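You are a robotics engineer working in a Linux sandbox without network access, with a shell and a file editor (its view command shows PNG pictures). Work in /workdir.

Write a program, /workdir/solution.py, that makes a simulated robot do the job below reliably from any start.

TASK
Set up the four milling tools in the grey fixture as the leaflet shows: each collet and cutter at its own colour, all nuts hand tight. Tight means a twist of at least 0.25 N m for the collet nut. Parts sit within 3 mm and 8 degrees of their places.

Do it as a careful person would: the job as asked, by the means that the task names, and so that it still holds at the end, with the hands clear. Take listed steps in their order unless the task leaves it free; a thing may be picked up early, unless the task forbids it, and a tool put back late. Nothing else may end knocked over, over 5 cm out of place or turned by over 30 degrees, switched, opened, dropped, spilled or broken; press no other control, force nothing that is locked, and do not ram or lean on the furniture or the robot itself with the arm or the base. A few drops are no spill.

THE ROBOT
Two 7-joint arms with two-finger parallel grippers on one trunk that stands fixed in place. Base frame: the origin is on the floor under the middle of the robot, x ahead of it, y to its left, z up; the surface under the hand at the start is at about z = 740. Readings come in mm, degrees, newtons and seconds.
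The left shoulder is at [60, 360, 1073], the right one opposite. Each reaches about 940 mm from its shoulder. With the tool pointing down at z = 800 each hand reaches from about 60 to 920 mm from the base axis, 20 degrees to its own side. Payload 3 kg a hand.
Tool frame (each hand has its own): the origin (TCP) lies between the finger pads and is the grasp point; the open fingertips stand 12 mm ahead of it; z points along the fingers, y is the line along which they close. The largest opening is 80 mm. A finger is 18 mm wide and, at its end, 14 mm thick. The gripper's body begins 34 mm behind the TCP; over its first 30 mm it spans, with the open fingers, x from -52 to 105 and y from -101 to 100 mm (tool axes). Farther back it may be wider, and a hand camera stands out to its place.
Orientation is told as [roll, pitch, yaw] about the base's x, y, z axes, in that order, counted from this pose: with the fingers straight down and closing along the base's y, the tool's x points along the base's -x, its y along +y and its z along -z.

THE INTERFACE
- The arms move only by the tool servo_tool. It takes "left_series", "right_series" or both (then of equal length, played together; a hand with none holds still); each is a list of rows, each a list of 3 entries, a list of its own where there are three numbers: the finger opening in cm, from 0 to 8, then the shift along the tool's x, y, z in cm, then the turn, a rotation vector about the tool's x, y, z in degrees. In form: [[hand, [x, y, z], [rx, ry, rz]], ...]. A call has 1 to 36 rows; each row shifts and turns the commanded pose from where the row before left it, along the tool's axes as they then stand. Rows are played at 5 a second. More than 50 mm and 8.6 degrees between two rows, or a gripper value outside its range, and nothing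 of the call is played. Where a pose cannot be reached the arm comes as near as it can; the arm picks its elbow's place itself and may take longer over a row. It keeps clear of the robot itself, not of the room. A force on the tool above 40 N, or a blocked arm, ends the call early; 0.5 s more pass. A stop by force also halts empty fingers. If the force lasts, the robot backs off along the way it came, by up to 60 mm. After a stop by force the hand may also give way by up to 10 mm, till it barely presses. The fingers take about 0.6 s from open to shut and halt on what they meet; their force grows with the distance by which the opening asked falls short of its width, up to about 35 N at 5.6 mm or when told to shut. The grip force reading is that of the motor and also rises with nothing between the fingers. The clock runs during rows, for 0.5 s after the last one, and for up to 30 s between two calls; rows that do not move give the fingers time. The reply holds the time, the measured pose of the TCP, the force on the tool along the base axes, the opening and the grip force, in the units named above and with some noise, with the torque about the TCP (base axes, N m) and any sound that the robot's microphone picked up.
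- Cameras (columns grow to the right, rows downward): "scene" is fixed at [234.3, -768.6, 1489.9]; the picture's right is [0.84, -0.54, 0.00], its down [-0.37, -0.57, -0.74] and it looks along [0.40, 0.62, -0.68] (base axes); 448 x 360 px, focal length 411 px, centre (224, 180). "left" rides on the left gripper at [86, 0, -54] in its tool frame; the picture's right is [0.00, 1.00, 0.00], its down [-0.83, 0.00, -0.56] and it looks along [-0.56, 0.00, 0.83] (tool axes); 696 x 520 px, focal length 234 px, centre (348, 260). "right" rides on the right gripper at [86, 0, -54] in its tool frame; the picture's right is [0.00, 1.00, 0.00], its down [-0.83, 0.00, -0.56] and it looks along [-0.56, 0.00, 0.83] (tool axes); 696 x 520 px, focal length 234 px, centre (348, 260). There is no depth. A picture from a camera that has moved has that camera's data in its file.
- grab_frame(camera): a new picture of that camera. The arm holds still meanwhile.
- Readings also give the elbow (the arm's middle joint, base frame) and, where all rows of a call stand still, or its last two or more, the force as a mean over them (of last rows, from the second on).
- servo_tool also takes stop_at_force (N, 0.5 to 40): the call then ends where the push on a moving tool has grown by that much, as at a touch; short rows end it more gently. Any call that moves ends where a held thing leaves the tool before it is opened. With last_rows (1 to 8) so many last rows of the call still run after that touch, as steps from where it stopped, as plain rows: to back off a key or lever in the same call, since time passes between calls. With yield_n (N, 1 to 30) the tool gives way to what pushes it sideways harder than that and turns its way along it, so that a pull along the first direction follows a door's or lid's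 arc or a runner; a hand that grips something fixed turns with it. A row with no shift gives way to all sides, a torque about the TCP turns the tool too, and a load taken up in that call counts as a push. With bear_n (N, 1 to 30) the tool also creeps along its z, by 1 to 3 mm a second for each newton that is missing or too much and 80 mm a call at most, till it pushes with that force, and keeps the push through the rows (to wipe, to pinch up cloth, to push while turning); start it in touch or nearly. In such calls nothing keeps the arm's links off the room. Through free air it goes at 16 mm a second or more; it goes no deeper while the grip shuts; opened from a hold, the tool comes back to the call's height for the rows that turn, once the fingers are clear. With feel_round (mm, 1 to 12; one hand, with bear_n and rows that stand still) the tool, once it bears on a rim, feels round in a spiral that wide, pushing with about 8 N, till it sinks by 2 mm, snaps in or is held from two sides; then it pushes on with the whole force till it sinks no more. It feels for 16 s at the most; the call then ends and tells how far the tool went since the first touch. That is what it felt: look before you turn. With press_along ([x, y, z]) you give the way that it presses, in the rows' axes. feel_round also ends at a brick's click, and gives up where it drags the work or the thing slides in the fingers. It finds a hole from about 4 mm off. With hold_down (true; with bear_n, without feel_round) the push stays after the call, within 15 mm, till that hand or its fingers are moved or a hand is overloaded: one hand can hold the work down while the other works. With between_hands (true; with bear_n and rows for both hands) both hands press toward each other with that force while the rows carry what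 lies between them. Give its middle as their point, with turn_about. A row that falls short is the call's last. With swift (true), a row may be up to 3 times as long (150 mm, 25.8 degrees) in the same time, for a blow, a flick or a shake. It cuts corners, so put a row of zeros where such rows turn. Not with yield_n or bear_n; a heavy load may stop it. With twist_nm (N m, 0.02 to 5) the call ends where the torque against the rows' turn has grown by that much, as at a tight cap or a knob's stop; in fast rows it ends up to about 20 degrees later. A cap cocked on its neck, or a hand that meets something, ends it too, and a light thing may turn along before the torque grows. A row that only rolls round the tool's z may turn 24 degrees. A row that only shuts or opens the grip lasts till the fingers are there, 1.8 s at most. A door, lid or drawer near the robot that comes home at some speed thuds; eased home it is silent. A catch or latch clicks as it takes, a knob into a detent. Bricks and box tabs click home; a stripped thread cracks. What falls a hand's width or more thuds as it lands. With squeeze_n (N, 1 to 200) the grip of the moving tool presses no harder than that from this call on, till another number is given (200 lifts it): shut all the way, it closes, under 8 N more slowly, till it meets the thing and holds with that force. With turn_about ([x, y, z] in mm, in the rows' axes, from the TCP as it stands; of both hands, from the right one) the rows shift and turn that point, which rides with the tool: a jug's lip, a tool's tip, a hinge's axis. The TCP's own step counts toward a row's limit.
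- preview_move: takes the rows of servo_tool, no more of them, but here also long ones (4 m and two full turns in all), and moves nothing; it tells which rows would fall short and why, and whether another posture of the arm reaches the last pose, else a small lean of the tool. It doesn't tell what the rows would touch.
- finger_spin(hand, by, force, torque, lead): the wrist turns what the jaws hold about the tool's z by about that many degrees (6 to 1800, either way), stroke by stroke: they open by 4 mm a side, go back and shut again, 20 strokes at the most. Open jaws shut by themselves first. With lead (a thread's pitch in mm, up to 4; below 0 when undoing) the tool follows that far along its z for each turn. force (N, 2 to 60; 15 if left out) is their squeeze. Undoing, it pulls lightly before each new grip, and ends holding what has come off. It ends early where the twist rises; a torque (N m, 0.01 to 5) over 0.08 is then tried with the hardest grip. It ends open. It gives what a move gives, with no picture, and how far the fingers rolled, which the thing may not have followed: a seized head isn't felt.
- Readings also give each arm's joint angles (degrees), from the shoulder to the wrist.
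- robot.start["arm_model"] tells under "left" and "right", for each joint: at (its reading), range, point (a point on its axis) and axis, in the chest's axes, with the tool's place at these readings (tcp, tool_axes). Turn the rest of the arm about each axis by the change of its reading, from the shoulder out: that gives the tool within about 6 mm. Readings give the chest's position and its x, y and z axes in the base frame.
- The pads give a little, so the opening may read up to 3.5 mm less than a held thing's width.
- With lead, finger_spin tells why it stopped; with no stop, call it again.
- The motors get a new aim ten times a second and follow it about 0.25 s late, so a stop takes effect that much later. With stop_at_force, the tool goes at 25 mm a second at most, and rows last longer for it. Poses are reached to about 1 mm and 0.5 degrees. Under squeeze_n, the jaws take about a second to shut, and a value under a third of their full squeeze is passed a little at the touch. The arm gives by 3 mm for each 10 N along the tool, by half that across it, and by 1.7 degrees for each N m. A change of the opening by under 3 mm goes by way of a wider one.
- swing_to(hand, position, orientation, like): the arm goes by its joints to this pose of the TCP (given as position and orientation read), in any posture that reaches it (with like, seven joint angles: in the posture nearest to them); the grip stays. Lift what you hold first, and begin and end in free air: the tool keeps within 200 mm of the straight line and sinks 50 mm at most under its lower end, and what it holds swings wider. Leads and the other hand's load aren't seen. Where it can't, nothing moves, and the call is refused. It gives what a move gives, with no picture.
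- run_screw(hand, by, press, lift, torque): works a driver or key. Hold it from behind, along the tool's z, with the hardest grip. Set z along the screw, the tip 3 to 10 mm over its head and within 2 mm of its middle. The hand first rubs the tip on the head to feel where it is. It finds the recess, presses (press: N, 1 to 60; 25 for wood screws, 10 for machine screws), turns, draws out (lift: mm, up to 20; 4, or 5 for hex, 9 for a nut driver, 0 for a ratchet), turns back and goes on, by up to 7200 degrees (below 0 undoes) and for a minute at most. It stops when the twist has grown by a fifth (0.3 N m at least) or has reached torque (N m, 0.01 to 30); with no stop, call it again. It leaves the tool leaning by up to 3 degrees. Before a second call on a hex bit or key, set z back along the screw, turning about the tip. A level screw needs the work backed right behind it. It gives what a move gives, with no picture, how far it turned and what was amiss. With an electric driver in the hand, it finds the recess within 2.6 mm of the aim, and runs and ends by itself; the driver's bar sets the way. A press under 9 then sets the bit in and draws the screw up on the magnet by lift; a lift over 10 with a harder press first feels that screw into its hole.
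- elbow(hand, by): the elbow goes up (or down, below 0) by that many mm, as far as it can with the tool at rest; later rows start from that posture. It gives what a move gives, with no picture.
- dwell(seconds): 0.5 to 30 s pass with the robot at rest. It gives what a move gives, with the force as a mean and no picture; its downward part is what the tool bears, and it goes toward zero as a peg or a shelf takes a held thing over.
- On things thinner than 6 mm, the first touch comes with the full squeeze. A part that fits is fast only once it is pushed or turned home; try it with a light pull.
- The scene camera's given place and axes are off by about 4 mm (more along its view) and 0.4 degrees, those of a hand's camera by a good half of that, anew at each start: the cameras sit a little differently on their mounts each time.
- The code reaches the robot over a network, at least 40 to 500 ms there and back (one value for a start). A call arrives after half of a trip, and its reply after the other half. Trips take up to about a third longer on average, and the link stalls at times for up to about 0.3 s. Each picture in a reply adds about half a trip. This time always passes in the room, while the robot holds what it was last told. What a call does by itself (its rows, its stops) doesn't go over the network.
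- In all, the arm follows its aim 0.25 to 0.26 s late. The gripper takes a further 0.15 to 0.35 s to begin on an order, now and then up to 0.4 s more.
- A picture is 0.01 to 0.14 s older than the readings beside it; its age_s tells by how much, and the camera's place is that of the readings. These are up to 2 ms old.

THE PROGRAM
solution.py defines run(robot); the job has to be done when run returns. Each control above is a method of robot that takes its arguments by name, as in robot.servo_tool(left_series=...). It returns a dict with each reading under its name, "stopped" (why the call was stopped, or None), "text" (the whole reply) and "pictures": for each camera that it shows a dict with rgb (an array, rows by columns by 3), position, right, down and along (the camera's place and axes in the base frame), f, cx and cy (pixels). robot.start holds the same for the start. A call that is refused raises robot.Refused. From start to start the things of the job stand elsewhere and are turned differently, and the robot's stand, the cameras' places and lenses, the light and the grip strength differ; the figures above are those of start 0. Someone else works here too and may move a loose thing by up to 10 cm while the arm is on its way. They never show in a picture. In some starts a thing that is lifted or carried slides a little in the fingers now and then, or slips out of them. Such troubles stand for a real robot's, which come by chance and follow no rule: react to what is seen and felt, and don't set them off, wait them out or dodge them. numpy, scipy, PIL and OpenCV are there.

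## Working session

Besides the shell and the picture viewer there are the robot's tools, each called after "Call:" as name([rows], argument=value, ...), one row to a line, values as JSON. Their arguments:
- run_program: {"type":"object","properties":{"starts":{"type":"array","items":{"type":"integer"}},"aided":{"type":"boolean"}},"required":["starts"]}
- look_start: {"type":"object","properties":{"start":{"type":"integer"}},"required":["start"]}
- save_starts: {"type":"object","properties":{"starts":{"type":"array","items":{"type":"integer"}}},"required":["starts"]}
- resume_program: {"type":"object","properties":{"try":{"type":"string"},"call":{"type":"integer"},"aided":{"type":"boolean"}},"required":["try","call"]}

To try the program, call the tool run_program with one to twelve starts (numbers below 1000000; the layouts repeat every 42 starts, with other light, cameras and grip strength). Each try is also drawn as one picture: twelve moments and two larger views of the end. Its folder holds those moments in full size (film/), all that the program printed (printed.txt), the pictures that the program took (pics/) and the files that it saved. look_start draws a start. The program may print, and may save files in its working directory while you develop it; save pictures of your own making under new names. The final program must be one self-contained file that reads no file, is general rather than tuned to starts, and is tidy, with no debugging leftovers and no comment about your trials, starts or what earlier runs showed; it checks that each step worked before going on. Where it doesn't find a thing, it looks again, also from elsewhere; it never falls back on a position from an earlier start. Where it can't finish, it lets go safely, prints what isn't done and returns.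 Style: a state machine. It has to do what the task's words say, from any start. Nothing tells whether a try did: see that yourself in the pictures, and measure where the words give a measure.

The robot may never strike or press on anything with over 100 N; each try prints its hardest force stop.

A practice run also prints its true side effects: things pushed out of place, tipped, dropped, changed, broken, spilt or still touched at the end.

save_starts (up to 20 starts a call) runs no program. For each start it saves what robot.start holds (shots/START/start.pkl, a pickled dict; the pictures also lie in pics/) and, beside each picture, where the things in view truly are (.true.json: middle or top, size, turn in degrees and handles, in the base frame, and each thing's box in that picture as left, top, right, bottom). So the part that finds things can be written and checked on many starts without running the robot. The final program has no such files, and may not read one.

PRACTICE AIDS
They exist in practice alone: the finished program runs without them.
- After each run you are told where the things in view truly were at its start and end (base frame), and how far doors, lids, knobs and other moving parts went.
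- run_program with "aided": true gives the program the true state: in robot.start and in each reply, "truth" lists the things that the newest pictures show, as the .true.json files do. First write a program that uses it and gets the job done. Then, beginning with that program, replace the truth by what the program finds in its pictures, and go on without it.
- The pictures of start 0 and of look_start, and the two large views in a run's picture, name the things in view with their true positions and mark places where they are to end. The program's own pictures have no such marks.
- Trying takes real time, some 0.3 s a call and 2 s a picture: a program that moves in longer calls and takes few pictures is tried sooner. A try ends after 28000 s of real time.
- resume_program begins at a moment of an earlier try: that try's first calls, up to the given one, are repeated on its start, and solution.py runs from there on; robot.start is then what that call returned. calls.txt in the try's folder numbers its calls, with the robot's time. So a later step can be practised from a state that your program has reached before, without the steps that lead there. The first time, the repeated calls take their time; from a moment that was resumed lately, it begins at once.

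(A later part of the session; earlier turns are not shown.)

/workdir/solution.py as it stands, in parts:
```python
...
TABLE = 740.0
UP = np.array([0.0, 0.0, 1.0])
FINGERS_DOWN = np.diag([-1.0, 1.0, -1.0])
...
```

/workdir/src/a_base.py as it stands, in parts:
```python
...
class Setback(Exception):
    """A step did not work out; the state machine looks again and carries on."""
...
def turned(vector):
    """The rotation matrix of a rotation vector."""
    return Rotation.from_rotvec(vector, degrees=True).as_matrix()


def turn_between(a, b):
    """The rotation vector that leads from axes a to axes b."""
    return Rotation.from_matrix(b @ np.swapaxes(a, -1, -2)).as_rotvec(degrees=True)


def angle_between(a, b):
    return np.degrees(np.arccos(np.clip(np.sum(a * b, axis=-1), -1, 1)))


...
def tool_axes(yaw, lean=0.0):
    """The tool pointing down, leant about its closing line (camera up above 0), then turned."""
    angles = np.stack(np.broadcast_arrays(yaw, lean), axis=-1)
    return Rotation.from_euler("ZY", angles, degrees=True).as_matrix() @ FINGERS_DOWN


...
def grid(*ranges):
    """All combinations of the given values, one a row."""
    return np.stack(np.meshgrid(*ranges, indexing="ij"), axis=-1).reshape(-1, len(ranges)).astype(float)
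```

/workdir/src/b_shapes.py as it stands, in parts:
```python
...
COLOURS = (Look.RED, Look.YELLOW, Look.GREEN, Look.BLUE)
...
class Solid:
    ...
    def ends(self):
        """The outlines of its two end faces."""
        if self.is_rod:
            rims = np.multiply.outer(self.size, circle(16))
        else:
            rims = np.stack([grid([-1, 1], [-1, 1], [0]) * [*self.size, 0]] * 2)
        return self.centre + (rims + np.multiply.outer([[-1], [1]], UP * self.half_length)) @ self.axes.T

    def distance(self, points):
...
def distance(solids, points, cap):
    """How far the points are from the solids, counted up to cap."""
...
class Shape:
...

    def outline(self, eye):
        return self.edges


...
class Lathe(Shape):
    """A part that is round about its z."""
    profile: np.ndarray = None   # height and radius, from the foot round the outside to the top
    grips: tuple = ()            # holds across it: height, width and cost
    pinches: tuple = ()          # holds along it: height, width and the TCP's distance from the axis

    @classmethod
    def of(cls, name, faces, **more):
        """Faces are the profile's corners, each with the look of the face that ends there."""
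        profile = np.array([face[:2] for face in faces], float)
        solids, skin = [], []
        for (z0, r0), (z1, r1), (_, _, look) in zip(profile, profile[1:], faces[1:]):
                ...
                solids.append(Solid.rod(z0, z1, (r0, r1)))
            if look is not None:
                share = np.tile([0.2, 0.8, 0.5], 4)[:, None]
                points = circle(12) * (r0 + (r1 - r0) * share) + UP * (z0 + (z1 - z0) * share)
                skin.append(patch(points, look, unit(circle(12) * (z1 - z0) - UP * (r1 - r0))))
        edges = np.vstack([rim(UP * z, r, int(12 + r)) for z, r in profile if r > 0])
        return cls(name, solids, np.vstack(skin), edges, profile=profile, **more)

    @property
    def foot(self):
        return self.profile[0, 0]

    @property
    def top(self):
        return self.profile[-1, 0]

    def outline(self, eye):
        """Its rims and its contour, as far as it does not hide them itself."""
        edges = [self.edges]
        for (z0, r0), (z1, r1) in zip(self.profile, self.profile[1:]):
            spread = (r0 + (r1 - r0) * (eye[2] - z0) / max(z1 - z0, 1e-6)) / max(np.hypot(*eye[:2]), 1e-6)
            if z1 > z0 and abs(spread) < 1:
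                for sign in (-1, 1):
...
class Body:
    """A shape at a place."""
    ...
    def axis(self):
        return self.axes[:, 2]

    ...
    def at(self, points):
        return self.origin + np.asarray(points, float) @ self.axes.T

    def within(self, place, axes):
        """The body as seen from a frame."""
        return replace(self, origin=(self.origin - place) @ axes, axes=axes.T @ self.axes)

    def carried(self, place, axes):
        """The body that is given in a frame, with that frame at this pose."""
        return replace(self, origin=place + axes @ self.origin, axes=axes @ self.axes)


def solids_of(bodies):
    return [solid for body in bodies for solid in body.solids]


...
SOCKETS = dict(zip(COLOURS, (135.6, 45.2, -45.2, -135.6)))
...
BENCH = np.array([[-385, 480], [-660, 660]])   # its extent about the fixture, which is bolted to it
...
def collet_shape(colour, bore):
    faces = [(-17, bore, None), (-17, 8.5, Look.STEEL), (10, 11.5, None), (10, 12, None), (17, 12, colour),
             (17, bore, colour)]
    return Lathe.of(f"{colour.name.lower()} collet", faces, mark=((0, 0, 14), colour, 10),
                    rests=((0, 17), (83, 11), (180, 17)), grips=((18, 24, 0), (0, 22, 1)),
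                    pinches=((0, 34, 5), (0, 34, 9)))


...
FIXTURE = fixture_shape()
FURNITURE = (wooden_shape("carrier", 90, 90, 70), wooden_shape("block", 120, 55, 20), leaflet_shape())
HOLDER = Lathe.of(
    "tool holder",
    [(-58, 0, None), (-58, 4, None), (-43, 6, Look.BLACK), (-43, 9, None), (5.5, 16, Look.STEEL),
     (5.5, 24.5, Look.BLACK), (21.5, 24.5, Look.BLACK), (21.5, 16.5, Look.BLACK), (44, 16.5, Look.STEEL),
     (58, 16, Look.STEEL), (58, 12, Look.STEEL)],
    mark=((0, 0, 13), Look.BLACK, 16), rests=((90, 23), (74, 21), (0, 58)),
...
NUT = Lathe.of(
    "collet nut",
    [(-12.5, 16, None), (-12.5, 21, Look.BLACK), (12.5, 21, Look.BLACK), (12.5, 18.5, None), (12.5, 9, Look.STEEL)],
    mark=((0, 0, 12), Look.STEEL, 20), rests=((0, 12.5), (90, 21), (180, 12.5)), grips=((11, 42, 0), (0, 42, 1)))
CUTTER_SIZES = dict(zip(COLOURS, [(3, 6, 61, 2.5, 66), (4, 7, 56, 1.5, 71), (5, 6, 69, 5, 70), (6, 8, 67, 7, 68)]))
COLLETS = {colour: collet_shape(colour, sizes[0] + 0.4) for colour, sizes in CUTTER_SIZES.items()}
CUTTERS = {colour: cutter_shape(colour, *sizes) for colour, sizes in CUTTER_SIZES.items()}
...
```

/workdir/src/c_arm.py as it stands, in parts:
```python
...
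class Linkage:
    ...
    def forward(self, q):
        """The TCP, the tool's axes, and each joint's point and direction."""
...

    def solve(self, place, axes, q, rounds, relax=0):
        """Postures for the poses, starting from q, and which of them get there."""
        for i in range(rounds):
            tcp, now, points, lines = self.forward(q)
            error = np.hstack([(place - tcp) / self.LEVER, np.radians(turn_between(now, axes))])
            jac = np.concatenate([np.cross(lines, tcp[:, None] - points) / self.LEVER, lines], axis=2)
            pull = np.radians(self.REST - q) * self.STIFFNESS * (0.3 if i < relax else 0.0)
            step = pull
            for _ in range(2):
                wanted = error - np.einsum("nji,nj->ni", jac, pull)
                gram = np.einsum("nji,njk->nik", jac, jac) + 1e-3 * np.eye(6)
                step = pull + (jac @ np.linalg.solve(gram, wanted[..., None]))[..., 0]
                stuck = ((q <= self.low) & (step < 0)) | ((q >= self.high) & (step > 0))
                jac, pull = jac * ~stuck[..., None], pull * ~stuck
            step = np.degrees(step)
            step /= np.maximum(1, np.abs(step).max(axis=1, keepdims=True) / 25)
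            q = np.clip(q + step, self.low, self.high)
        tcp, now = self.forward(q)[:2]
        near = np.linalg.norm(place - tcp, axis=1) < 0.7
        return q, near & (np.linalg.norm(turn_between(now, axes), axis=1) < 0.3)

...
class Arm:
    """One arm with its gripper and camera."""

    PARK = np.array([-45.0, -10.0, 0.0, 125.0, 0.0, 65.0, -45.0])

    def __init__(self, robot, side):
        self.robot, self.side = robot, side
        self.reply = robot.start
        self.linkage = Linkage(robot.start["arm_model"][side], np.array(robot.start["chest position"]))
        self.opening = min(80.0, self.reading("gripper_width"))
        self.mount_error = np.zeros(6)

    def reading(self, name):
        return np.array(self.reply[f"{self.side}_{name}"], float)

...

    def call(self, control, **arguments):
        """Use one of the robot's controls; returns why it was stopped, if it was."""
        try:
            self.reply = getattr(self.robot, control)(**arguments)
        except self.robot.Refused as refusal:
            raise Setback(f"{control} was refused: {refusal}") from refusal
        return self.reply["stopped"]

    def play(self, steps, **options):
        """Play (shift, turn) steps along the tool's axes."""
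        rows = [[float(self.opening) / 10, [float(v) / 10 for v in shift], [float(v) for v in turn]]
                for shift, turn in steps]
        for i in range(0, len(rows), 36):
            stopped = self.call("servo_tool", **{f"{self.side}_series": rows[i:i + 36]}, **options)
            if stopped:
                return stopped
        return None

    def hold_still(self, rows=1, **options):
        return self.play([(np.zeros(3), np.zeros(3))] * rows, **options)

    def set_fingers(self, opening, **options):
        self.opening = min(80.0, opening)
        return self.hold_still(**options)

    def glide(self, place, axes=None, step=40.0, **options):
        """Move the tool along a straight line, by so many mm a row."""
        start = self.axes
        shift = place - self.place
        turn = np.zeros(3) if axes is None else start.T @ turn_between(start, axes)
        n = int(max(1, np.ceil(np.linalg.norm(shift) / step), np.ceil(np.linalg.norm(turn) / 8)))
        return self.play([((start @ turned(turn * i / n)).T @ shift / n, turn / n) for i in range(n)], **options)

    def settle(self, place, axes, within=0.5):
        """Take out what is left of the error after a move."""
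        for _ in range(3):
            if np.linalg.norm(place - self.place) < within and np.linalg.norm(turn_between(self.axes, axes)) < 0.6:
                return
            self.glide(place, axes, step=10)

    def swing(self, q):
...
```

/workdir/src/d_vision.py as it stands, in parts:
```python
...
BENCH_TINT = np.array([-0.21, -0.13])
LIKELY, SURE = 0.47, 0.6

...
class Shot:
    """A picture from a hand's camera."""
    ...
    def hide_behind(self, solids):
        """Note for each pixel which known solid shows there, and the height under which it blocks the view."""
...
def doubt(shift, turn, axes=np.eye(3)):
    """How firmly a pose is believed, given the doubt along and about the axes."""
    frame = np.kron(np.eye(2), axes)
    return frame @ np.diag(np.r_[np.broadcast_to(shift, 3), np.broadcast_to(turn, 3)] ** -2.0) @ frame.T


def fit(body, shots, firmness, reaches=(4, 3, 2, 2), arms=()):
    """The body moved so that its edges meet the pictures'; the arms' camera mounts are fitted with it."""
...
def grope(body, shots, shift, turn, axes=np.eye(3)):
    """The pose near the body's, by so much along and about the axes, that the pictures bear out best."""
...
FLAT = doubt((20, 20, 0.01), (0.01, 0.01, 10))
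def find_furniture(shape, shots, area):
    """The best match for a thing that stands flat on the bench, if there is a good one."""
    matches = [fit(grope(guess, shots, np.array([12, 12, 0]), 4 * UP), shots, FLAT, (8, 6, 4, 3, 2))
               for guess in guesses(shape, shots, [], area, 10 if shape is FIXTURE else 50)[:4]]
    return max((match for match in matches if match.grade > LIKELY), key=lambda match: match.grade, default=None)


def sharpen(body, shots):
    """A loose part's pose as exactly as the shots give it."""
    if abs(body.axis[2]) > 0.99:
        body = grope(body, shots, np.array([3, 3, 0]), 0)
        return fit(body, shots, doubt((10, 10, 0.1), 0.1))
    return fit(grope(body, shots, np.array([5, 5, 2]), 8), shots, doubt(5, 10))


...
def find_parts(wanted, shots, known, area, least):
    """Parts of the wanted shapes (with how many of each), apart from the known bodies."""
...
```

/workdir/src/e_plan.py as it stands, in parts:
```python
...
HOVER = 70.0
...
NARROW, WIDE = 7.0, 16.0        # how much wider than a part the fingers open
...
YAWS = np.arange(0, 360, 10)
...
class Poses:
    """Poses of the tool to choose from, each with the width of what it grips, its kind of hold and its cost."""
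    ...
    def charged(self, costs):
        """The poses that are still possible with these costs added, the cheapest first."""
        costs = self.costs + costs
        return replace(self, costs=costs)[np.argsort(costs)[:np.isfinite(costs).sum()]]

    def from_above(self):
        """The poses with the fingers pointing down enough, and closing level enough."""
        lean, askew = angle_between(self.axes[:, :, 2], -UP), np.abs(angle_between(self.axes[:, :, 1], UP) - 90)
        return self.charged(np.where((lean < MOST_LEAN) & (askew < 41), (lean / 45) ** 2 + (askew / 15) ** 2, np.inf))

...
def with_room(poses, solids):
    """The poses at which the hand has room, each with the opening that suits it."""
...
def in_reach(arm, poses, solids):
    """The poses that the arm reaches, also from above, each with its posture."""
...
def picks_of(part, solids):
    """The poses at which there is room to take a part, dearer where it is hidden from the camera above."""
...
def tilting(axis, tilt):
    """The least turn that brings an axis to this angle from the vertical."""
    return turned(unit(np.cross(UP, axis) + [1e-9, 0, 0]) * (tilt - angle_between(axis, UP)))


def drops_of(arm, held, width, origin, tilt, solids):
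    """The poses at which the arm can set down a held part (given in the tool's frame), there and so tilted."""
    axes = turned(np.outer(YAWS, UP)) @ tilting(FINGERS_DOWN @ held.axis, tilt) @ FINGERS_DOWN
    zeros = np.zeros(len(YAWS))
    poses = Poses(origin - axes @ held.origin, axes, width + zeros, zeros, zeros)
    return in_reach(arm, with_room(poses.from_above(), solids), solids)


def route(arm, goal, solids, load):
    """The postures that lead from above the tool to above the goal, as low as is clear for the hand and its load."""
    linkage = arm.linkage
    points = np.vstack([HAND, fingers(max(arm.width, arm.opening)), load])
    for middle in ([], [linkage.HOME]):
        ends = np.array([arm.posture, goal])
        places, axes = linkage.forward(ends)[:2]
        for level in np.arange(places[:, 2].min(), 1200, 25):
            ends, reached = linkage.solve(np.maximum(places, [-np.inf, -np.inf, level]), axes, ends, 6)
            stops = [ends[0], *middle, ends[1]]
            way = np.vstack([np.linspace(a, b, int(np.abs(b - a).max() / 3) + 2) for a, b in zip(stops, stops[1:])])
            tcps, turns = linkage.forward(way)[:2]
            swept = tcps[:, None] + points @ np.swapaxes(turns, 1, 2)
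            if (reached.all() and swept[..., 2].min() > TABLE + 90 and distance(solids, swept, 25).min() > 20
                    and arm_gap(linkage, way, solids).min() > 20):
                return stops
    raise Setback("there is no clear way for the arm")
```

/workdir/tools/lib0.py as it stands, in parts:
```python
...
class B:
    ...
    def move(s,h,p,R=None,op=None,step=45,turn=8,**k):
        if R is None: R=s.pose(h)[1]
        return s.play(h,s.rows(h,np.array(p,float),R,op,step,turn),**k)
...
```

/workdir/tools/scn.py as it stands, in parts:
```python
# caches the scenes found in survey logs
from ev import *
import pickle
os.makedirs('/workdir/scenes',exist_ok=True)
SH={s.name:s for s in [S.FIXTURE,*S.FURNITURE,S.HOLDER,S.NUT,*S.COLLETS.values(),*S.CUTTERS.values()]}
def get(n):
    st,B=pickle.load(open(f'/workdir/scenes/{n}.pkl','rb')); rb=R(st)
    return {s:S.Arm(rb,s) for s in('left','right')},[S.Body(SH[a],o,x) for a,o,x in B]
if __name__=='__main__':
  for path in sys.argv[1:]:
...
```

```bash
cd /workdir; python3 - <<'E'
p='src/b_shapes.py'; s=open(p).read()
s=s.replace("""    grips: tuple = ()            # holds across it""","""    stands: bool = False         # whether it is safe upright on the bench
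    grips: tuple = ()            # holds across it""")
s=s.replace("""grips=((18, 24, 0), (0, 22, 1)),
""","""stands=True, grips=((18, 24, 0), (0, 22, 1)),
""")
s=s.replace("grips=((11, 42, 0), (0, 42, 1)))","\n    stands=True, grips=((11, 42, 0), (0, 42, 1)))").replace("(180, 12.5)), \n","(180, 12.5)),\n")
s=s.replace('''    def outline(self, eye):
        """Its rims''','''    @property
    def hull(self):
        """Points all round it."""
        return np.vstack([solid.ends().reshape(-1, 3)[::2] for solid in self.solids])

    def outline(self, eye):
        """Its rims''')
open(p,'w').write(s)

p='src/c_arm.py'; s=open(p).read()
a=s.index('    def call(self'); 
s=s[:a]+'''    def call(self, control, **arguments):
        """Use one of the robot's controls; returns why it was stopped, if a stop was asked for."""
        try:
            self.reply = getattr(self.robot, control)(**arguments)
        except self.robot.Refused as refusal:
            raise Setback(f"{control} was refused: {refusal}") from refusal
        if self.reply["stopped"] and not self.STOPS & arguments.keys():
            raise Setback(f"the {self.side} arm was stopped: {self.reply['stopped']}")
        return self.reply["stopped"]

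    def play(self, steps, **options):
        """Play (shift, turn) steps along the tool's axes."""
        rows = [[float(self.opening) / 10, [float(v) / 10 for v in shift], [float(v) for v in turn]]
                for shift, turn in steps]
        for i in range(0, len(rows), 36):
            stopped = self.call("servo_tool", **{f"{self.side}_series": rows[i:i + 36]}, **options)
            if stopped:
                return stopped
        return None

    def hold_still(self, rows=1, **options):
        return self.play([(np.zeros(3), np.zeros(3))] * rows, **options)

    def set_fingers(self, opening):
        self.opening = min(80.0, opening)
        self.hold_still()

    def glide(self, place, axes=None, step=30.0, **options):
        """Move the tool along a straight line, by so many mm a row."""
        start = self.axes
        shift = place - self.place
        turn = np.zeros(3) if axes is None else start.T @ turn_between(start, axes)
        n = int(max(1, np.ceil(np.linalg.norm(shift) / step), np.ceil(np.linalg.norm(turn) / 8)))
        return self.play([((start @ turned(turn * i / n)).T @ shift / n, turn / n) for i in range(n)], **options)

    def rise(self, by):
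        self.glide(self.place + UP * by, step=15)

    def settle(self, place, axes, within=0.5):
        """Go to a pose close by, and take out what is left of the error."""
        for _ in range(4):
            if np.linalg.norm(place - self.place) < within and np.linalg.norm(turn_between(self.axes, axes)) < 0.6:
                return
            self.glide(place, axes, step=15)
        if np.linalg.norm(place - self.place) > 3:
            raise Setback(f"the {self.side} arm falls short")

    def swing(self, q):
        """Go to a posture by the joints, in legs short enough to keep near the straight way."""
        start = self.posture
        legs = int(np.ceil(np.abs((q - start) * [1, 1, 1, 1, 1, 1, 0.4]).max() / 60))
        for i in range(1, legs + 1):
            via = start + (q - start) * i / legs
            place, axes = self.linkage.pose(via)
            angles = Rotation.from_matrix(axes @ FINGERS_DOWN).as_euler("xyz", degrees=True)
            self.call("swing_to", hand=self.side, position=place.tolist(), orientation=angles.tolist(),
                      like=via.tolist())

    def shoot(self):
        self.hold_still()
        return Shot(self, self.robot.grab_frame(camera=self.side)["pictures"][self.side])


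'''
s=s.replace('''65.0, -45.0])

    def __init__(self, robot''','''65.0, -45.0])
    STOPS = {"stop_at_force", "twist_nm", "feel_round", "torque"}

    def __init__(self, robot''')
s=s.replace('''    def solve(self''','''    def pose(self, posture):
        return tuple(column[0] for column in self.forward(posture[None])[:2])

    def solve(self''')
open(p,'w').write(s)

p='src/e_plan.py'; s=open(p).read()
s=s.replace('''    def from_above(self):''','''    def under(self, budget):
        return self[self.costs < budget]

    def from_above(self):''')
a=s.index('def drops_of'); b=s.index('def route')
s=s[:a]+'''def drops_of(arm, held, width, target, solids, budget=np.inf):
    """The poses at which the arm can bring a held part (given in the tool's frame) to a target."""
    axes = turned(np.outer(YAWS, UP)) @ tilting(FINGERS_DOWN @ held.axis, target.tilt) @ FINGERS_DOWN
    zeros = np.zeros(len(YAWS))
    poses = Poses(target.origin - axes @ held.origin, axes, width + zeros, zeros, target.cost + zeros)
    return in_reach(arm, with_room(poses.from_above().under(budget), solids).under(budget), solids)


'''+s[b:]
open(p,'w').write(s)
E
cat > src/f_job.py <<'E'
# ---------------------------------------------------------------- the job

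class State(Enum):
    """Each state is run by the method of Job that it names."""
    SURVEY = "survey"
    CHOOSE = "choose"
    PICK = "pick"
    PUT_DOWN = "put_down"
    INSERT = "insert"
    CHECK = "check"
    SEAT = "seat"
    TIGHTEN = "tighten"
    RECOVER = "recover"
    FINISH = "finish"
    DONE = None


@dataclass
class Step:
    """A step of the leaflet. Heights are those of the part's origin above the bench."""
    shapes: dict                 # by the station's colour
    mouth: float                 # where its foot meets the top of what is there
    caught: float                # lower than this it is safely in
    seated: float
    touch: float                 # the push that counts as a touch, in N
    fasten: State = None


STEPS = (Step(dict.fromkeys(COLOURS, HOLDER), 146, 92, 74, 8, State.SEAT),
         Step(COLLETS, 149, 135, 125, 3),
         Step(CUTTERS, 177, 155, 143, 3),
         Step(dict.fromkeys(COLOURS, NUT), 192, 143, 134, 3, State.TIGHTEN))
TIGHT = 0.4                      # N m
PITCH = 1.5

# Where each hand takes its pictures (x, y, z, yaw, lean): first round, and second round if something is missing.
VIEWS = ({"left": [(550, 340, 1000, 0, 15), (790, 340, 1000, 0, 0), (790, 110, 1000, 0, 0), (550, 110, 1000, 0, 15),
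                   (680, 20, 960, 70, 10), (680, 20, 960, -70, 10), (720, 20, 960, 180, 10)],
          "right": [(550, -350, 1000, 0, 15), (550, -580, 1000, 0, 15), (790, -580, 1000, 0, 0),
                    (790, -350, 1000, 0, 0), (790, -120, 1000, 0, 0), (550, -120, 1000, 0, 15),
                    (680, -200, 960, -70, 10), (680, -200, 960, 70, 10), (720, -200, 960, 180, 10)]},
         {"left": [(430, 0, 970, 0, 15), (430, 230, 970, 0, 15), (660, 460, 970, -60, 10), (720, 240, 970, 180, 10),
                   (680, 200, 970, 70, 10)],
          "right": [(430, -230, 970, 0, 15), (430, -470, 970, 0, 15), (660, -660, 970, 60, 10),
                    (720, -430, 970, 180, 10), (680, -400, 970, -70, 10)]})


@dataclass(eq=False)
class Station:
    """A socket of the fixture, with the parts that are in it."""
    colour: Look
    foot: np.ndarray
    parts: list = field(default_factory=list)
    done: int = 0                # how many of them are checked and fast

    def seated(self, step):
        return Body(step.shapes[self.colour], self.foot + UP * step.seated, np.eye(3))


@dataclass
class Target:
    """Where a part is to go: into a station, or onto the bench."""
    origin: np.ndarray
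    tilt: float = 0.0
    cost: float = 0.0
    station: Station = None


@dataclass
class Move:
    cost: float = np.inf
    part: Body = None
    arm: Arm = None
    pick: Poses = None
    target: Target = None

    def __bool__(self):
        return self.part is not None


class Bench:
    """What is known of the things on the bench, and what is best done next."""

    def __init__(self, arms):
        self.arms = arms
        self.fixture = None
        self.furniture = {}
        self.stations, self.loose = [], []
        self.within_reach = set()
        self.failed_picks = []

    def bodies(self, *without):
        fixed = [self.fixture] if self.fixture else []
        stacked = [part for station in self.stations for part in station.parts]
        return [body for body in fixed + list(self.furniture.values()) + stacked + self.loose if body not in without]

    def solids(self, *without):
        return solids_of(self.bodies(*without))

    @property
    def stage(self):
        return min(station.done for station in self.stations)

    def wanted(self, stage):
        """The shapes that a stage still needs, and how many of each."""
        return Counter(STEPS[stage].shapes[station.colour] for station in self.stations if len(station.parts) <= stage)

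    def find_fixture(self, shots):
        fixture = find_furniture(FIXTURE, shots, ((300, 950), (-700, 600)))
        if fixture:
            for shot in shots:
                shot.hide_behind(fixture.solids)
            self.fixture = fit(fixture, shots, FLAT, (8, 6, 4, 3, 2, 2), self.arms)
            self.stations = [Station(colour, self.fixture.at([0, y, 0])) for colour, y in SOCKETS.items()]

    def find_things(self, shots):
        """Find all that can move anew; returns whether nothing is missing."""
        if not self.fixture:
            self.find_fixture(shots)
        if not self.fixture:
            return False
        area = BENCH + self.fixture.origin[:2, None]
        self.loose, earlier, self.furniture = [], self.furniture, {}
        for shape in FURNITURE:
            for shot in shots:
                shot.hide_behind(self.solids())
            body = find_furniture(shape, shots, area)
            if body:
                self.furniture[shape] = body
        complete = len(self.furniture) == len(FURNITURE)
        self.furniture = earlier | self.furniture
        for stage in (0, 3, 1, 2):
            found = find_parts(self.wanted(stage), shots, self.bodies(), area, LIKELY)
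            complete &= len(found) == self.wanted(stage).total()
            self.loose += found
        return complete

    def review(self, body, shot, shift, turn, axes=np.eye(3), known=None, before=()):
        """A body's pose from a close shot, doubted by so much along and about the axes."""
        shot.hide_behind(self.solids(known or body) + solids_of(before))
        shift, turn = np.array(shift, float), np.array(turn, float)
        return fit(grope(body, [shot], shift, turn, axes), [shot], doubt(shift, turn, axes))

    def sockets_for(self, part, arm):
        """The station that wants this part and is nearest to the arm's side."""
        step = STEPS[self.stage]
        free = [station for station in self.stations
                if len(station.parts) == self.stage and step.shapes[station.colour] is part.shape]
        station = min(free, key=lambda station: np.linalg.norm(station.foot - arm.linkage.points[0]))
        return [Target(station.foot + UP * (step.caught - 2), station=station)]

    def spots_for(self, part, arm):
        """Free places on the bench, handy for both arms, with the ways that the part may rest there."""
        near = self.fixture.origin[0] + BENCH[0, 0] + 90
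        spots = grid(np.arange(max(near, 380), 640, 20), np.arange(-300, 301, 20), [TABLE])
        side = np.sign(arm.linkage.points[0, 1])
        costs = np.linalg.norm(spots[:, :2] - [470, 30 * side], axis=1) / 10 - distance(self.solids(part), spots, 110)
        now = 0 if part.shape.stands else angle_between(part.axis, UP)
        return [Target(spots[costs.argmin()] + UP * height, tilt, abs(tilt - now) / 12)
                for tilt, height in part.shape.rests if tilt < 180 and (tilt or part.shape.stands)]

    def picks(self, part, solids):
        """The ways to take a part, dearer where a like one has failed."""
        picks = picks_of(part, solids)
        for failed in self.failed_picks:
            apart = np.linalg.norm(picks.places - failed.places, axis=1) / 30
            apart = np.hypot(apart, angle_between(picks.axes[:, :, 2], failed.axes[:, 2]) / 25)
            along = np.sum(picks.axes[:, :, 1] * failed.axes[:, 1], axis=1) ** 2
            picks = picks.charged(4 * along * np.exp(-apart ** 2))
        return picks

    def best_move(self, parts, targets_for, arm_out):
        """The cheapest way to take one of the parts to one of its targets."""
        best = Move()
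        for part in parts:
            solids = self.solids(part)
            with_space = self.picks(part, solids)
            for arm in self.arms:
                picks = in_reach(arm, with_space.charged(float(arm is not arm_out)).under(best.cost), solids)
                targets = targets_for(part, arm)
                for i, target in product(sorted(np.unique(picks.holds, return_index=True)[1]), targets):
                    pick = picks[i]
                    if pick.costs + target.cost < best.cost:
                        held = part.within(pick.places, pick.axes)
                        drops = drops_of(arm, held, pick.widths, target, solids, best.cost - pick.costs)
                        if pick.costs + drops.least < best.cost:
                            best = Move(pick.costs + drops.least, part, arm, pick, target)
        return best

    def pick_cost(self, part, bodies):
        solids = solids_of(bodies)
        picks = picks_of(part, solids)
        return min(in_reach(arm, picks, solids).least for arm in self.arms)

    def stranded(self):
        """Parts of later stages that will be hard to get at once the tools stand in the way."""
        result = []
        for stage in range(self.stage + 1, len(STEPS)):
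            tools = [station.seated(step) for station in self.stations for step in STEPS[:stage + 1]]
            for part in self.loose:
                if part.shape in self.wanted(stage) and part not in self.within_reach:
                    if self.pick_cost(part, [self.fixture, *self.furniture.values(), *tools]) < 6:
                        self.within_reach.add(part)
                    else:
                        result.append(part)
        return result

    def in_the_way(self, parts):
        """The loose parts without which one of these could be taken."""
        return [other for part, other in product(parts, self.loose)
                if other is not part and np.linalg.norm(other.origin - part.origin) < 200
                and np.isfinite(self.pick_cost(part, self.bodies(part, other)))]

    def next_move(self, arm_out):
        """Bring a stranded part forward while that is easy; else fit a part; else move one, or what blocks it."""
        due = [part for part in self.loose if part.shape in self.wanted(self.stage)]
        early = self.best_move(self.stranded(), self.spots_for, arm_out)
        if early.cost < 6:
            return early
        direct = self.best_move(due, self.sockets_for, arm_out)
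        if direct.cost < 10:
            return direct
        aside = self.best_move(due, self.spots_for, arm_out)
        if aside.cost + 6 < direct.cost:
            return aside
        return direct or self.best_move(self.in_the_way(due), self.spots_for, arm_out)


class Job:
    """The state machine."""

    MOST_SETBACKS = 14
    MOST_MOVES = 45

    def __init__(self, robot):
        self.arms = [Arm(robot, side) for side in ("left", "right")]
        self.bench = Bench(self.arms)
        self.arm = self.arms[0]      # the arm at work
        self.move = Move()
        self.held = None             # the part in the hand, in the tool's frame
        self.setbacks = self.moves = self.tries = 0

    def run(self):
        state = State.SURVEY
        while state is not State.DONE:
            try:
                state = getattr(self, state.value)()
            except Setback as setback:
                print(f"Setback in {state.value}: {setback}")
                self.setbacks += 1
                state = State.FINISH if self.setbacks > self.MOST_SETBACKS + 2 else State.RECOVER

    # -------- moving

    def travel(self, arm, posture, place=None, axes=None):
        """Take an arm to a posture, or to a pose straight above it, over all that is known."""
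        if place is None:
            place, axes = arm.linkage.pose(posture)
        load = self.held.at(self.held.shape.hull) if self.held and arm is self.arm else np.zeros((0, 3))
        goal = arm.linkage.solve(place[None], axes[None], posture[None], 8)[0][0]
        start, *stops = route(arm, goal, self.bench.solids(), load)
        climb = arm.linkage.pose(start)[0][2] - arm.place[2]
        if climb > 3:
            arm.glide(arm.place + UP * climb)
        for stop in stops:
            arm.swing(stop)
        if np.linalg.norm(place - arm.place) > 3:
            arm.glide(place, axes, step=20)

    def park(self, arm):
        if np.abs(arm.posture - Arm.PARK).max() > 15:
            self.travel(arm, Arm.PARK)

    def use(self, arm):
        for other in self.arms:
            if other is not arm:
                self.park(other)
        self.arm = arm

    def hover(self, pose, rise=HOVER):
        self.travel(self.arm, pose.postures, pose.places + UP * rise, pose.axes)

    def drop_pose(self, target):
        drops = drops_of(self.arm, self.held, self.move.pick.widths, target, self.bench.solids())
        if not len(drops):
            raise Setback(f"there is no way to set the {self.held.shape.name} down")
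        return drops.charged(np.abs(drops.postures - self.arm.posture).max(axis=1) / 200)[0]

    def grips(self, width):
        return -5 < self.arm.width - width < 3

    def check_hold(self):
        if not self.grips(self.move.pick.widths):
            raise Setback(f"the {self.move.part.shape.name} is not in the hand")

    def let_go(self, opening):
        self.arm.set_fingers(opening)
        self.held = None
        self.arm.rise(HOVER)

    def grip_from_above(self, height, width, roll):
        """Take hold of the station's top part with the fingers straight down, the last joint near this angle."""
        arm, station = self.arm, self.move.target.station
        handle = Body(station.parts[-1].shape, np.zeros(3), FINGERS_DOWN)
        poses = drops_of(arm, handle, width, Target(station.foot + UP * height), self.bench.solids(*station.parts))
        if not len(poses):
            raise Setback(f"the {handle.shape.name} can't be reached from above")
        pose = poses.charged(np.abs(poses.postures[:, 6] - roll) / 10)[0]
        self.hover(pose, 55)
        arm.set_fingers(width + WIDE)
        arm.settle(pose.places + UP * 55, pose.axes)
        if arm.glide(pose.places, step=5, stop_at_force=6):
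            raise Setback(f"the hand touched something beside the {handle.shape.name}")
        arm.settle(pose.places, pose.axes)
        arm.set_fingers(0)
        if not self.grips(width):
            raise Setback(f"the {handle.shape.name} is not between the fingers")

    # -------- the states

    def survey(self):
        """Find the things from above; if any is missing, look from other places as well."""
        shots = []
        for views in VIEWS:
            for arm in sorted(self.arms, key=lambda arm: arm is not self.arm):
                self.use(arm)
                arm.set_fingers(80)
                table = np.array(views[arm.side], float)
                postures, reached = arm.linkage.postures(table[:, :3], tool_axes(table[:, 3], table[:, 4]))
                for posture in postures[reached]:
                    self.travel(arm, posture)
                    shots.append(arm.shoot())
            if self.bench.find_things(shots):
                break
        if not self.bench.fixture:
            raise Setback("the fixture is not to be seen")
        return State.CHOOSE

    def choose(self):
        if self.bench.stage == len(STEPS) or self.moves == self.MOST_MOVES:
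            return State.FINISH
        self.move = self.bench.next_move(self.arm)
        if not self.move:
            raise Setback("no part that is due can be found and reached")
        self.moves, self.tries = self.moves + 1, 0
        return State.PICK

    def pick(self):
        """Make sure from close by that the part is still there, take it and lift it."""
        arm, planned, pick = self.move.arm, self.move.part, self.move.pick
        self.use(arm)
        self.hover(pick)
        upright = abs(planned.axis[2]) > 0.99
        part = self.bench.review(planned, arm.shoot(), (3, 3, 0.1 if upright else 0.5), 0.1 if upright else 2)
        if part.grade < THERE or np.linalg.norm(part.origin - planned.origin) > 6:
            raise Setback(f"the {part.shape.name} is no longer where it was")
        place = pick.places + part.origin - planned.origin
        arm.set_fingers(pick.openings)
        arm.settle(place + UP * 45, pick.axes)
        self.bench.failed_picks.append(pick)
        if arm.glide(place, step=4, stop_at_force=6) and arm.place[2] > place[2] + 2:
            raise Setback(f"the hand touched something above the {part.shape.name}")
        arm.set_fingers(0)
        self.held = part.within(arm.place, arm.axes)
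        self.held.origin[1] = planned.within(pick.places, pick.axes).origin[1]
        self.bench.loose.remove(planned)
        self.check_hold()
        arm.rise(HOVER)
        self.check_hold()
        self.bench.failed_picks.pop()
        return State.INSERT if self.move.target.station else State.PUT_DOWN

    def look_at_hold(self, shot):
        """Learn how the part really sits in the fingers; returns it as it stands in the room."""
        arm = self.arm
        self.check_hold()
        part = self.bench.review(self.held.carried(arm.place, arm.axes), shot, (2, 0.3, 2), (0.3, 3, 0.3), arm.axes)
        if part.grade < THERE:
            raise Setback(f"the {part.shape.name} has shifted in the hand")
        self.held = part.within(arm.place, arm.axes)
        return part

    def lower_onto_bench(self, height, opening):
        """Lower the held part till it rests, at most to a little under this height, and let go."""
        arm = self.arm
        way = self.held.carried(arm.place, arm.axes).origin[2] - height
        arm.glide(arm.place - UP * (way + 1.5), step=3, stop_at_force=7 if self.held.shape is HOLDER else 3)
        part = self.held.carried(arm.place, arm.axes)
        self.let_go(opening)
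        return part

    def put_down(self):
        """Set the part on a free spot, from where it can be taken better."""
        pose = self.drop_pose(self.move.target)
        self.hover(pose, 40)
        self.check_hold()
        part = self.lower_onto_bench(self.move.target.origin[2], pose.openings)
        part = replace(part, origin=np.r_[part.origin[:2], self.move.target.origin[2]],
                       axes=tilting(part.axis, self.move.target.tilt) @ part.axes)
        shot = self.arm.shoot()
        shot.hide_behind(self.bench.solids())
        part = sharpen(part, [shot])
        self.bench.loose.append(part)
        return State.CHOOSE if part.grade > THERE else State.SURVEY

    def insert(self):
        """Line the part up over its station by sight, and lower it in by touch."""
        arm, target = self.arm, self.move.target
        station = target.station
        step = STEPS[len(station.parts)]
        pose = self.drop_pose(target)
        self.hover(pose, step.mouth + 30 - step.caught)
        shot = arm.shoot()
        part = self.look_at_hold(shot)
        if station.parts:
            holder = self.bench.review(station.parts[0], shot, (1, 1, 0.1), 0.1, before=[part])
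            station.foot[:2] = holder.origin[:2]
        axes = tilting(part.axis, 0) @ arm.axes
        foot = station.foot - axes @ self.held.origin
        arm.settle(foot + UP * (step.mouth + 6), axes, 0.3)

        def height():
            return arm.place[2] - foot[2]

        def lower():
            arm.glide(arm.place - UP * (height() - step.seated), step=2, stop_at_force=step.touch)
            self.check_hold()

        lower()
        if height() > step.caught:
            arm.hold_still(3, bear_n=8, feel_round=4, press_along=(-UP @ arm.axes).tolist())
            lower()
        if height() > step.caught:
            arm.rise(step.mouth + 30 - height())
            self.tries += 1
            if self.tries == 4:
                raise Setback(f"the {part.shape.name} does not go in")
            return State.INSERT
        self.let_go(pose.openings)
        station.parts.append(station.seated(step))
        self.tries = 0
        return step.fasten or State.CHECK

    def seat(self):
        """Turn the holder under a light push until its slots take the keys."""
        arm, linkage = self.arm, self.arm.linkage
        way = np.sign(linkage.lines[6] @ linkage.axes[:, 2])
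        self.grip_from_above(126, 33, (linkage.low[6] + linkage.high[6]) / 2 - 100)
        arm.play([(np.zeros(3), UP * 2 * way)] * 100, bear_n=4, twist_nm=0.25)
        self.let_go(33 + WIDE)
        return State.CHECK

    def tighten(self):
        """Spin the nut down until the twist rises."""
        arm, linkage = self.arm, self.arm.linkage
        self.grip_from_above(155, 42, (linkage.low[6] + linkage.high[6]) / 2)
        for _ in range(4):
            lead = PITCH if arm.place[2] > TABLE + 151 else 0.1
            stopped = arm.call("finger_spin", hand=arm.side, by=840, force=15, torque=TIGHT, lead=lead)
            arm.opening = arm.width
            if stopped:
                break
        self.let_go(42 + WIDE)
        if "torque asked for" not in str(stopped):
            raise Setback("the nut does not come tight")
        return State.CHECK

    def check(self):
        """See that the station's newest part is upright and all the way down."""
        station = self.move.target.station
        step, part = STEPS[len(station.parts) - 1], station.parts[-1]
        seen = self.bench.review(part, self.arm.shoot(), (0.5, 0.5, 5), 0.5)
        if seen.grade > THERE and abs(seen.origin[2] - part.origin[2]) < 2.5:
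            station.done = len(station.parts)
            return State.CHOOSE
        self.tries += 1
        if step.fasten and self.tries < 3:
            return step.fasten
        raise Setback(f"the {part.shape.name} is not seated")

    def recover(self):
        """Free the hand, and look at everything anew."""
        arm = self.arm
        if self.held and self.grips(self.move.pick.widths):
            arm.rise(20)
            part = self.held.carried(arm.place, arm.axes)
            targets = self.bench.spots_for(part, arm)
            solids = self.bench.solids()
            target = min(targets, key=lambda t: drops_of(arm, self.held, self.move.pick.widths, t, solids).least)
            self.move = replace(self.move, target=target)
            return State.PUT_DOWN
        self.let_go(arm.width + WIDE)
        return State.SURVEY if self.setbacks <= self.MOST_SETBACKS else State.FINISH

    def finish(self):
        """Let go, draw both arms back, and tell what is not done."""
        try:
            if self.held:
                self.lower_onto_bench(TABLE, self.arm.width + NARROW)
            for arm in self.arms:
                self.park(arm)
        except Setback as setback:
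            print(f"The arms are not drawn back: {setback}")
        if not self.bench.stations:
            print("Not done: nothing is set up, as the fixture was not found.")
        for station in self.bench.stations:
            missing = [step.shapes[station.colour].name for step in STEPS[station.done:]]
            if missing:
                print(f"Not done at the {station.colour.name.lower()} socket: {', '.join(missing)}.")
        return State.DONE


def run(robot):
    Job(robot).run()
E
sed -i 's/^LIKELY, SURE = 0.47, 0.6/THERE, LIKELY, SURE = 0.3, 0.47, 0.6/' src/d_vision.py
cat > tools/dry.py <<'E'
# dry run of the planner on cached scenes (no physics)
from scn import *
from dataclasses import replace
def dry(n,verbose=False):
    arms,F=get(n); A=list(arms.values()); B=S.Bench(A); B.fixture=F[0]; B.furniture={b.shape:b for b in F[1:4]}; B.loose=F[4:]
    B.stations=[S.Station(c,F[0].at([0,y,0])) for c,y in S.SOCKETS.items()]; out=A[1]; o=[]; t0=time.time()
    while B.stage<4 and len(o)<26:
        m=B.next_move(out)
        if not m: o.append(f'**STUCK {[(p.shape.name,p.origin.round().tolist()) for p in B.loose if p.shape in B.wanted(B.stage)]}**'); break
        out=m.arm; B.loose.remove(m.part); st=m.target.station
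        lean=S.angle_between(m.pick.axes[:,2],-S.UP)
        tag=f'{m.arm.side[0]}{m.cost:.0f}'+(f'/{lean:.0f}' if lean>15 and m.part.shape is not S.HOLDER else '')
        if st:
            st.parts.append(st.seated(S.STEPS[st.done])); st.done+=1; o.append(tag+(' |' if B.stage==st.done else ''))
        else:
            held=m.part.within(m.pick.places,m.pick.axes); d=S.drops_of(m.arm,held,m.pick.widths,m.target,B.solids())[0]
            B.loose.append(held.carried(d.places,d.axes)); o.append(f'[{m.part.shape.name.split()[-1]}@{m.part.origin[0]:.0f},{m.part.origin[1]:.0f} w{m.pick.widths} {tag}]')
    print(n,'%.0fs'%(time.time()-t0),*o,flush=True)
if __name__=='__main__':
    for n in sys.argv[1:]: dry(int(n))
E
cd tools; (python3 dry.py 1 2 4 12 13 15 > /tmp/o1 2>&1 & python3 dry.py 18 24 32 35 38 41 > /tmp/o2 2>&1; wait); cat /tmp/o1 /tmp/o2
```

```text
1 89s r4 r5 l6 [holder@486,-52 w33 l1] l9 | l1 r2 r1 r15/22 | r0 r0 r0 r0 | r2 r2/20 l3 l6/30 |
2 60s r2 l4 l4 [holder@790,138 w16 l4] r4 | r1 r1 r1 r2/20 | r0 r0 r0 r0 | r2 r2/20 l2 r6/30 |
4 74s [nut@840,1 w42 r3/30] r3 r5 [holder@808,359 w33 l2] r4 [holder@820,171 w33 l5] l5 | l1 r2 r1 r2/20 | r0 r0 r0 r0 | r2 r2 l2/20 r3/20 |
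12 31s r6 [holder@828,244 w16 l5] l5 [holder@586,151 w16 l7] r4 **STUCK []**
13 71s r3 r4 [holder@728,259 w29 l5] r4 [holder@590,-138 w16 r5] l4 | r2 r1 r4/30 r6/40 | r0 r0 r0 r0 | r2/20 r3 r3 r4 |
15 73s r3 [holder@820,317 w33 l3] l5 [holder@830,178 w49 l4] l3 [holder@550,170 w16 l5] l5 | l1 r3 r2/20 [collet@667,-267 w34 r21] r5/23 | r0 r0 r0 r0 | r2/20 l2 r4 r7 |
18 50s r2 r3 r7 [holder@756,186 w33 l2] l8 | l1 l1 r2 r1 | r0 r0 r0 r0 | l3 l4/30 r7/30 r8 |
24 55s r3 l4 l3 r7 | r1 r1 r1 l2 | r1 r0 r0 r0 | r2 r2/20 l3 r4/20 |
32 51s r3 r3 l13 [holder@732,47 w16 l8] l2 | r2 r1 r2/20 r2/20 | r0 r0 r0 r0 | r3 l4/20 r8/20 r8/30 |
35 69s r5 l6 [holder@838,14 w16 r6] [holder@440,-40 w29 r1] r9 [holder@726,-115 w16 r7] r6 | r1 r1 r1 r1 | r0 r0 r0 r0 | r2/20 r2 r4/30 r3/30 |
38 59s [nut@823,-25 w42 r1/20] l3 l7 l10 [holder@696,117 w16 l5] r4 | r1 r1 r1 r1 | r0 r0 r0 r0 | r2 r2/20 r2/20 l3 |
41 65s r3 l6 l6 l5 | l2 r2 r1 r5/30 | r0 r0 r0 r0 | r2 l4 l4 r6/20 |
```

```bash
cd /workdir; cat > tools/dev.py <<'E'


# ---- dev shim
import pickle as _pk, time as _tm, traceback as _tb
np.set_printoptions(precision=1,suppress=True,linewidth=170)
class _Log:
    def __init__(s,r):
        s._r=r; s.start=r.start; s.Refused=r.Refused; s.f=open('log.pkl','wb'); s.truth=r.start.get('truth'); s.n=0; s.last=r.start
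        s._w('start',{},r.start)
    def _w(s,name,k,rep):
        rep=dict(rep)
        if 'pictures' in rep: rep['pictures']={c:{**p,'rgb':cv2.imencode('.png',p['rgb'])[1]} for c,p in rep['pictures'].items()}
        _pk.dump((name,k,rep),s.f); s.f.flush()
    def __getattr__(s,name):
        def f(**k):
            try: rep=getattr(s._r,name)(**k)
            except s.Refused as e:
                s._w(name,k,{'refused':str(e)}); raise
            s.n+=1; s._w(name,k,rep); s.truth=rep.get('truth',s.truth)
            if 't' in rep: s.last=rep
            if name!='grab_frame' and (rep.get('stopped') or 'feel_round' in k or name=='finger_spin' or 'twist_nm' in k):
                h=k.get('hand') or ('left' if 'left_series' in k else 'right')
                _t('      #%d'%s.n,name[:6],[x for x in k if x in Arm.STOPS],str(rep['stopped'])[:70],'z',rep[h+'_position'][2],'F',rep[h+'_contact_force'],'w',rep[h+'_gripper_width'],rep.get('fingers rolled',''))
            if rep.get('sound') or rep.get('sounds'): _t('      #%d sound'%s.n,rep.get('sound') or rep.get('sounds'))
            return rep
        return f
_T=open('trace.txt','w')
def _t(*a): print(*a,file=_T,flush=True)
_N={'ball nose cutter':'red cutter','taper cutter':'yellow cutter','end cutter':'green cutter','roughing cutter':'blue cutter'}
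def _err(b):
    c=[t for t in _L.truth or [] if _N.get(t['name'],t['name'])==b.shape.name]
    if not c: return ''
    t=min(c,key=lambda t:np.linalg.norm(t['centre']-b.origin))
    o=b.at([0,0,t['size'][2]/2-35]) if 'cutter' in t['name'] else b.origin
    return f"err {o-t['centre']} tilt {angle_between(b.axis,UP):.1f}/{t['tilt']}"
def _wrap(name):
    f=getattr(Job,name)
    def g(s):
        m=s.move
        _t(f"#{_L.n} t={_L.last['t']:.0f} cpu={_tm.process_time():.0f} {name}",*([m.part.shape.name,m.part.origin,m.arm.side,f'cost {m.cost:.1f} w{m.pick.widths} lean {angle_between(m.pick.axes[:,2],-UP):.0f}',m.target.station.colour.name if m.target.station else 'aside'] if name=='pick' else []))
        if name=='choose': _pk.dump((_L.n,[(b.shape.name,b.origin,b.axes) for b in s.bench.bodies()],[x.done for x in s.bench.stations],[a.mount_error for a in s.arms]),open('state%04d.pkl'%_L.n,'wb'))
        try: r=f(s)
        except Setback as e: _t('   SETBACK',e); raise
        if name=='survey': _t('   found',len(s.bench.furniture),len(s.bench.loose),'least',min([round(b.grade,2) for b in s.bench.loose],default=0),[a.mount_error for a in s.arms])
        return r
    setattr(Job,name,g)
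for _s in State:
    if _s.value: _wrap(_s.value)
_review=Bench.review
def _rv(s,body,shot,*a,**k):
    r=_review(s,body,shot,*a,**k); _t(f'   see #{_L.n} {body.shape.name} g={r.grade:.2f} moved',r.origin-body.origin,f'{angle_between(r.axis,body.axis):.1f}',_err(r))
    _pk.dump((_L.n,(body.shape.name,body.origin,body.axes),[(b.shape.name,b.origin,b.axes) for b in s.bodies(body)+list(k.get('before',()))],a,shot.arm.mount_error),_RV); _RV.flush()
    return r
_RV=open('reviews.pkl','wb')
Bench.review=_rv
def run(robot):
    global _L
    _L=_Log(robot); job=Job(_L)
    if 'RESUME' in globals():
        SH={s.name:s for s in [FIXTURE,*FURNITURE,HOLDER,NUT,*COLLETS.values(),*CUTTERS.values()]}
        n,B,done,me=_pk.loads(RESUME); B=[Body(SH[a],o,x) for a,o,x in B]; b=job.bench; b.fixture=B.pop(0)
        while B and B[0].shape in FURNITURE: x=B.pop(0); b.furniture[x.shape]=x
        for (c,y),d in zip(SOCKETS.items(),done):
            st=Station(c,b.fixture.at([0,y,0]),[B.pop(0) for _ in range(d)],d); b.stations.append(st)
            if d: st.foot[:2]=st.parts[-1].origin[:2]
        b.loose=B
        for a,m in zip(job.arms,me): a.mount_error=m
        job.arm=max(job.arms,key=lambda a:np.abs(a.posture-Arm.PARK).max())
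        sv=Job.survey
        def first(s): Job.survey=sv; return State.CHOOSE
        Job.survey=first
    try: job.run()
    except Exception: _t(_tb.format_exc()); print(_tb.format_exc()[-600:])
    _t(f"end #{_L.n} t={_L.last['t']:.0f} cpu={_tm.process_time():.0f} setbacks {job.setbacks}")
E
cat > tools/build.sh <<'E'
#!/bin/bash
# build.sh [dev [state.pkl]] : concatenates src/*.py into solution.py (with the logging shim if dev)
cd /workdir
cat src/*.py > solution.py
if [ "$1" = dev ]; then cat tools/dev.py >> solution.py; fi
if [ -n "$2" ]; then python3 -c "print('RESUME='+repr(open('$2','rb').read()))" >> solution.py; fi
E
tools/build.sh dev; python3 -c "import ast;ast.parse(open('solution.py').read())"
```

```text
(no output)
```

Call:
run_program(starts=[0], aided=true)

```text
start 0: the program ran to its end; ended at 1830 s after 1078 calls; force stops 0; side effects: none; picture: runs/012_start0/film.png
truly, at the start (base frame, mm): tool holder middle [739.0, 402.0, 763.0], turned 160.0 degrees; red collet middle [681.0, -443.0, 763.0], turned -162.0 degrees; ball nose cutter middle [642.0, -518.0, 779.0], turned -162.0 degrees; tool holder middle [804.0, 25.0, 763.0], turned -103.0 degrees; yellow collet middle [576.0, -267.0, 757.0], turned -173.0 degrees; taper cutter middle [756.0, -481.0, 781.0], turned -162.0 degrees; tool holder middle [421.0, 85.0, 763.0], turned -75.0 degrees; green collet middle [840.0, -464.0, 757.0], turned -177.0 degrees; end cutter middle [585.0, -537.0, 781.0], turned -162.0 degrees; tool holder middle [579.0, 25.0, 761.0], turned -32.0 degrees; blue collet middle [624.0, -461.0, 763.0], turned -162.0 degrees; roughing cutter middle [699.0, -500.0, 780.0], turned -162.0 degrees; collet nut middle [874.0, -56.0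, 752.0], turned -69.0 degrees; collet nut middle [758.0, -88.0, 752.0], turned -76.0 degrees; collet nut middle [809.0, -161.0, 752.0], turned 143.0 degrees; collet nut middle [755.0, -268.0, 752.0], turned -112.0 degrees
truly, at the end (base frame, mm): tool holder middle [680.0, 15.0, 814.0], turned -88.0 degrees; red collet middle [681.0, -443.0, 763.0], turned -162.0 degrees; ball nose cutter middle [642.0, -518.0, 779.0], turned -162.0 degrees; tool holder middle [680.0, -167.0, 821.0], turned 1.0 degrees; yellow collet middle [576.0, -267.0, 757.0], turned -173.0 degrees; taper cutter middle [756.0, -481.0, 781.0], turned -162.0 degrees; tool holder middle [680.0, -256.0, 814.0], turned 89.0 degrees; green collet middle [840.0, -464.0, 757.0], turned -177.0 degrees; end cutter middle [585.0, -537.0, 781.0], turned -162.0 degrees; tool holder middle [680.0, -76.0, 814.0], turned -88.0 degrees; blue collet middle [624.0, -461.0, 763.0], turned -162.0 degrees; roughing cutter middle [699.0, -500.0, 780.0], turned -162.0 degrees; collet nut middle [874.0, -56.0, 752.0], turned -69.0 degrees; collet nut middle [465.0, -80.0, 752.0], turned -71.0 degrees; collet nut middle [809.0, -161.0, 752.0], turned 143.0 degrees; collet nut middle [755.0, -268.0, 752.0], turned -112.0 degrees
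Setback in pick: the collet nut is not in the hand
Setback in check: the tool holder is not seated
Setback in seat: the tool holder can't be reached from above
Setback in choose: no part that is due can be found and reached
Setback in choose: no part that is due can be found and reached
Setback in choose: no part that is due can be found and reached
Setback in choose: no part that is due can be found and reached
Setback in choose: no part that is due can be found and reached
Setback in choose: no part that is due can be found and reached
Setback in choose: no part that is due can be found and reached
Setback in choose: no part that is due can be found and reached
Setback in choose: no part that is due can be found and reached
Setback in choose: no part that is due can be found and reached
Setback in choose: no part that is due can be found and reached
Setback in choose: no part that is due can be found and reached
Not done at the red socket: red collet, red cutter, collet nut.
Not done at the yellow socket: yellow collet, yellow cutter, collet nut.
Not done at the green socket: tool holder, green collet, green cutter, collet nut.
Not done at the blue socket: tool holder, blue collet, blue cutter, collet nut.
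```

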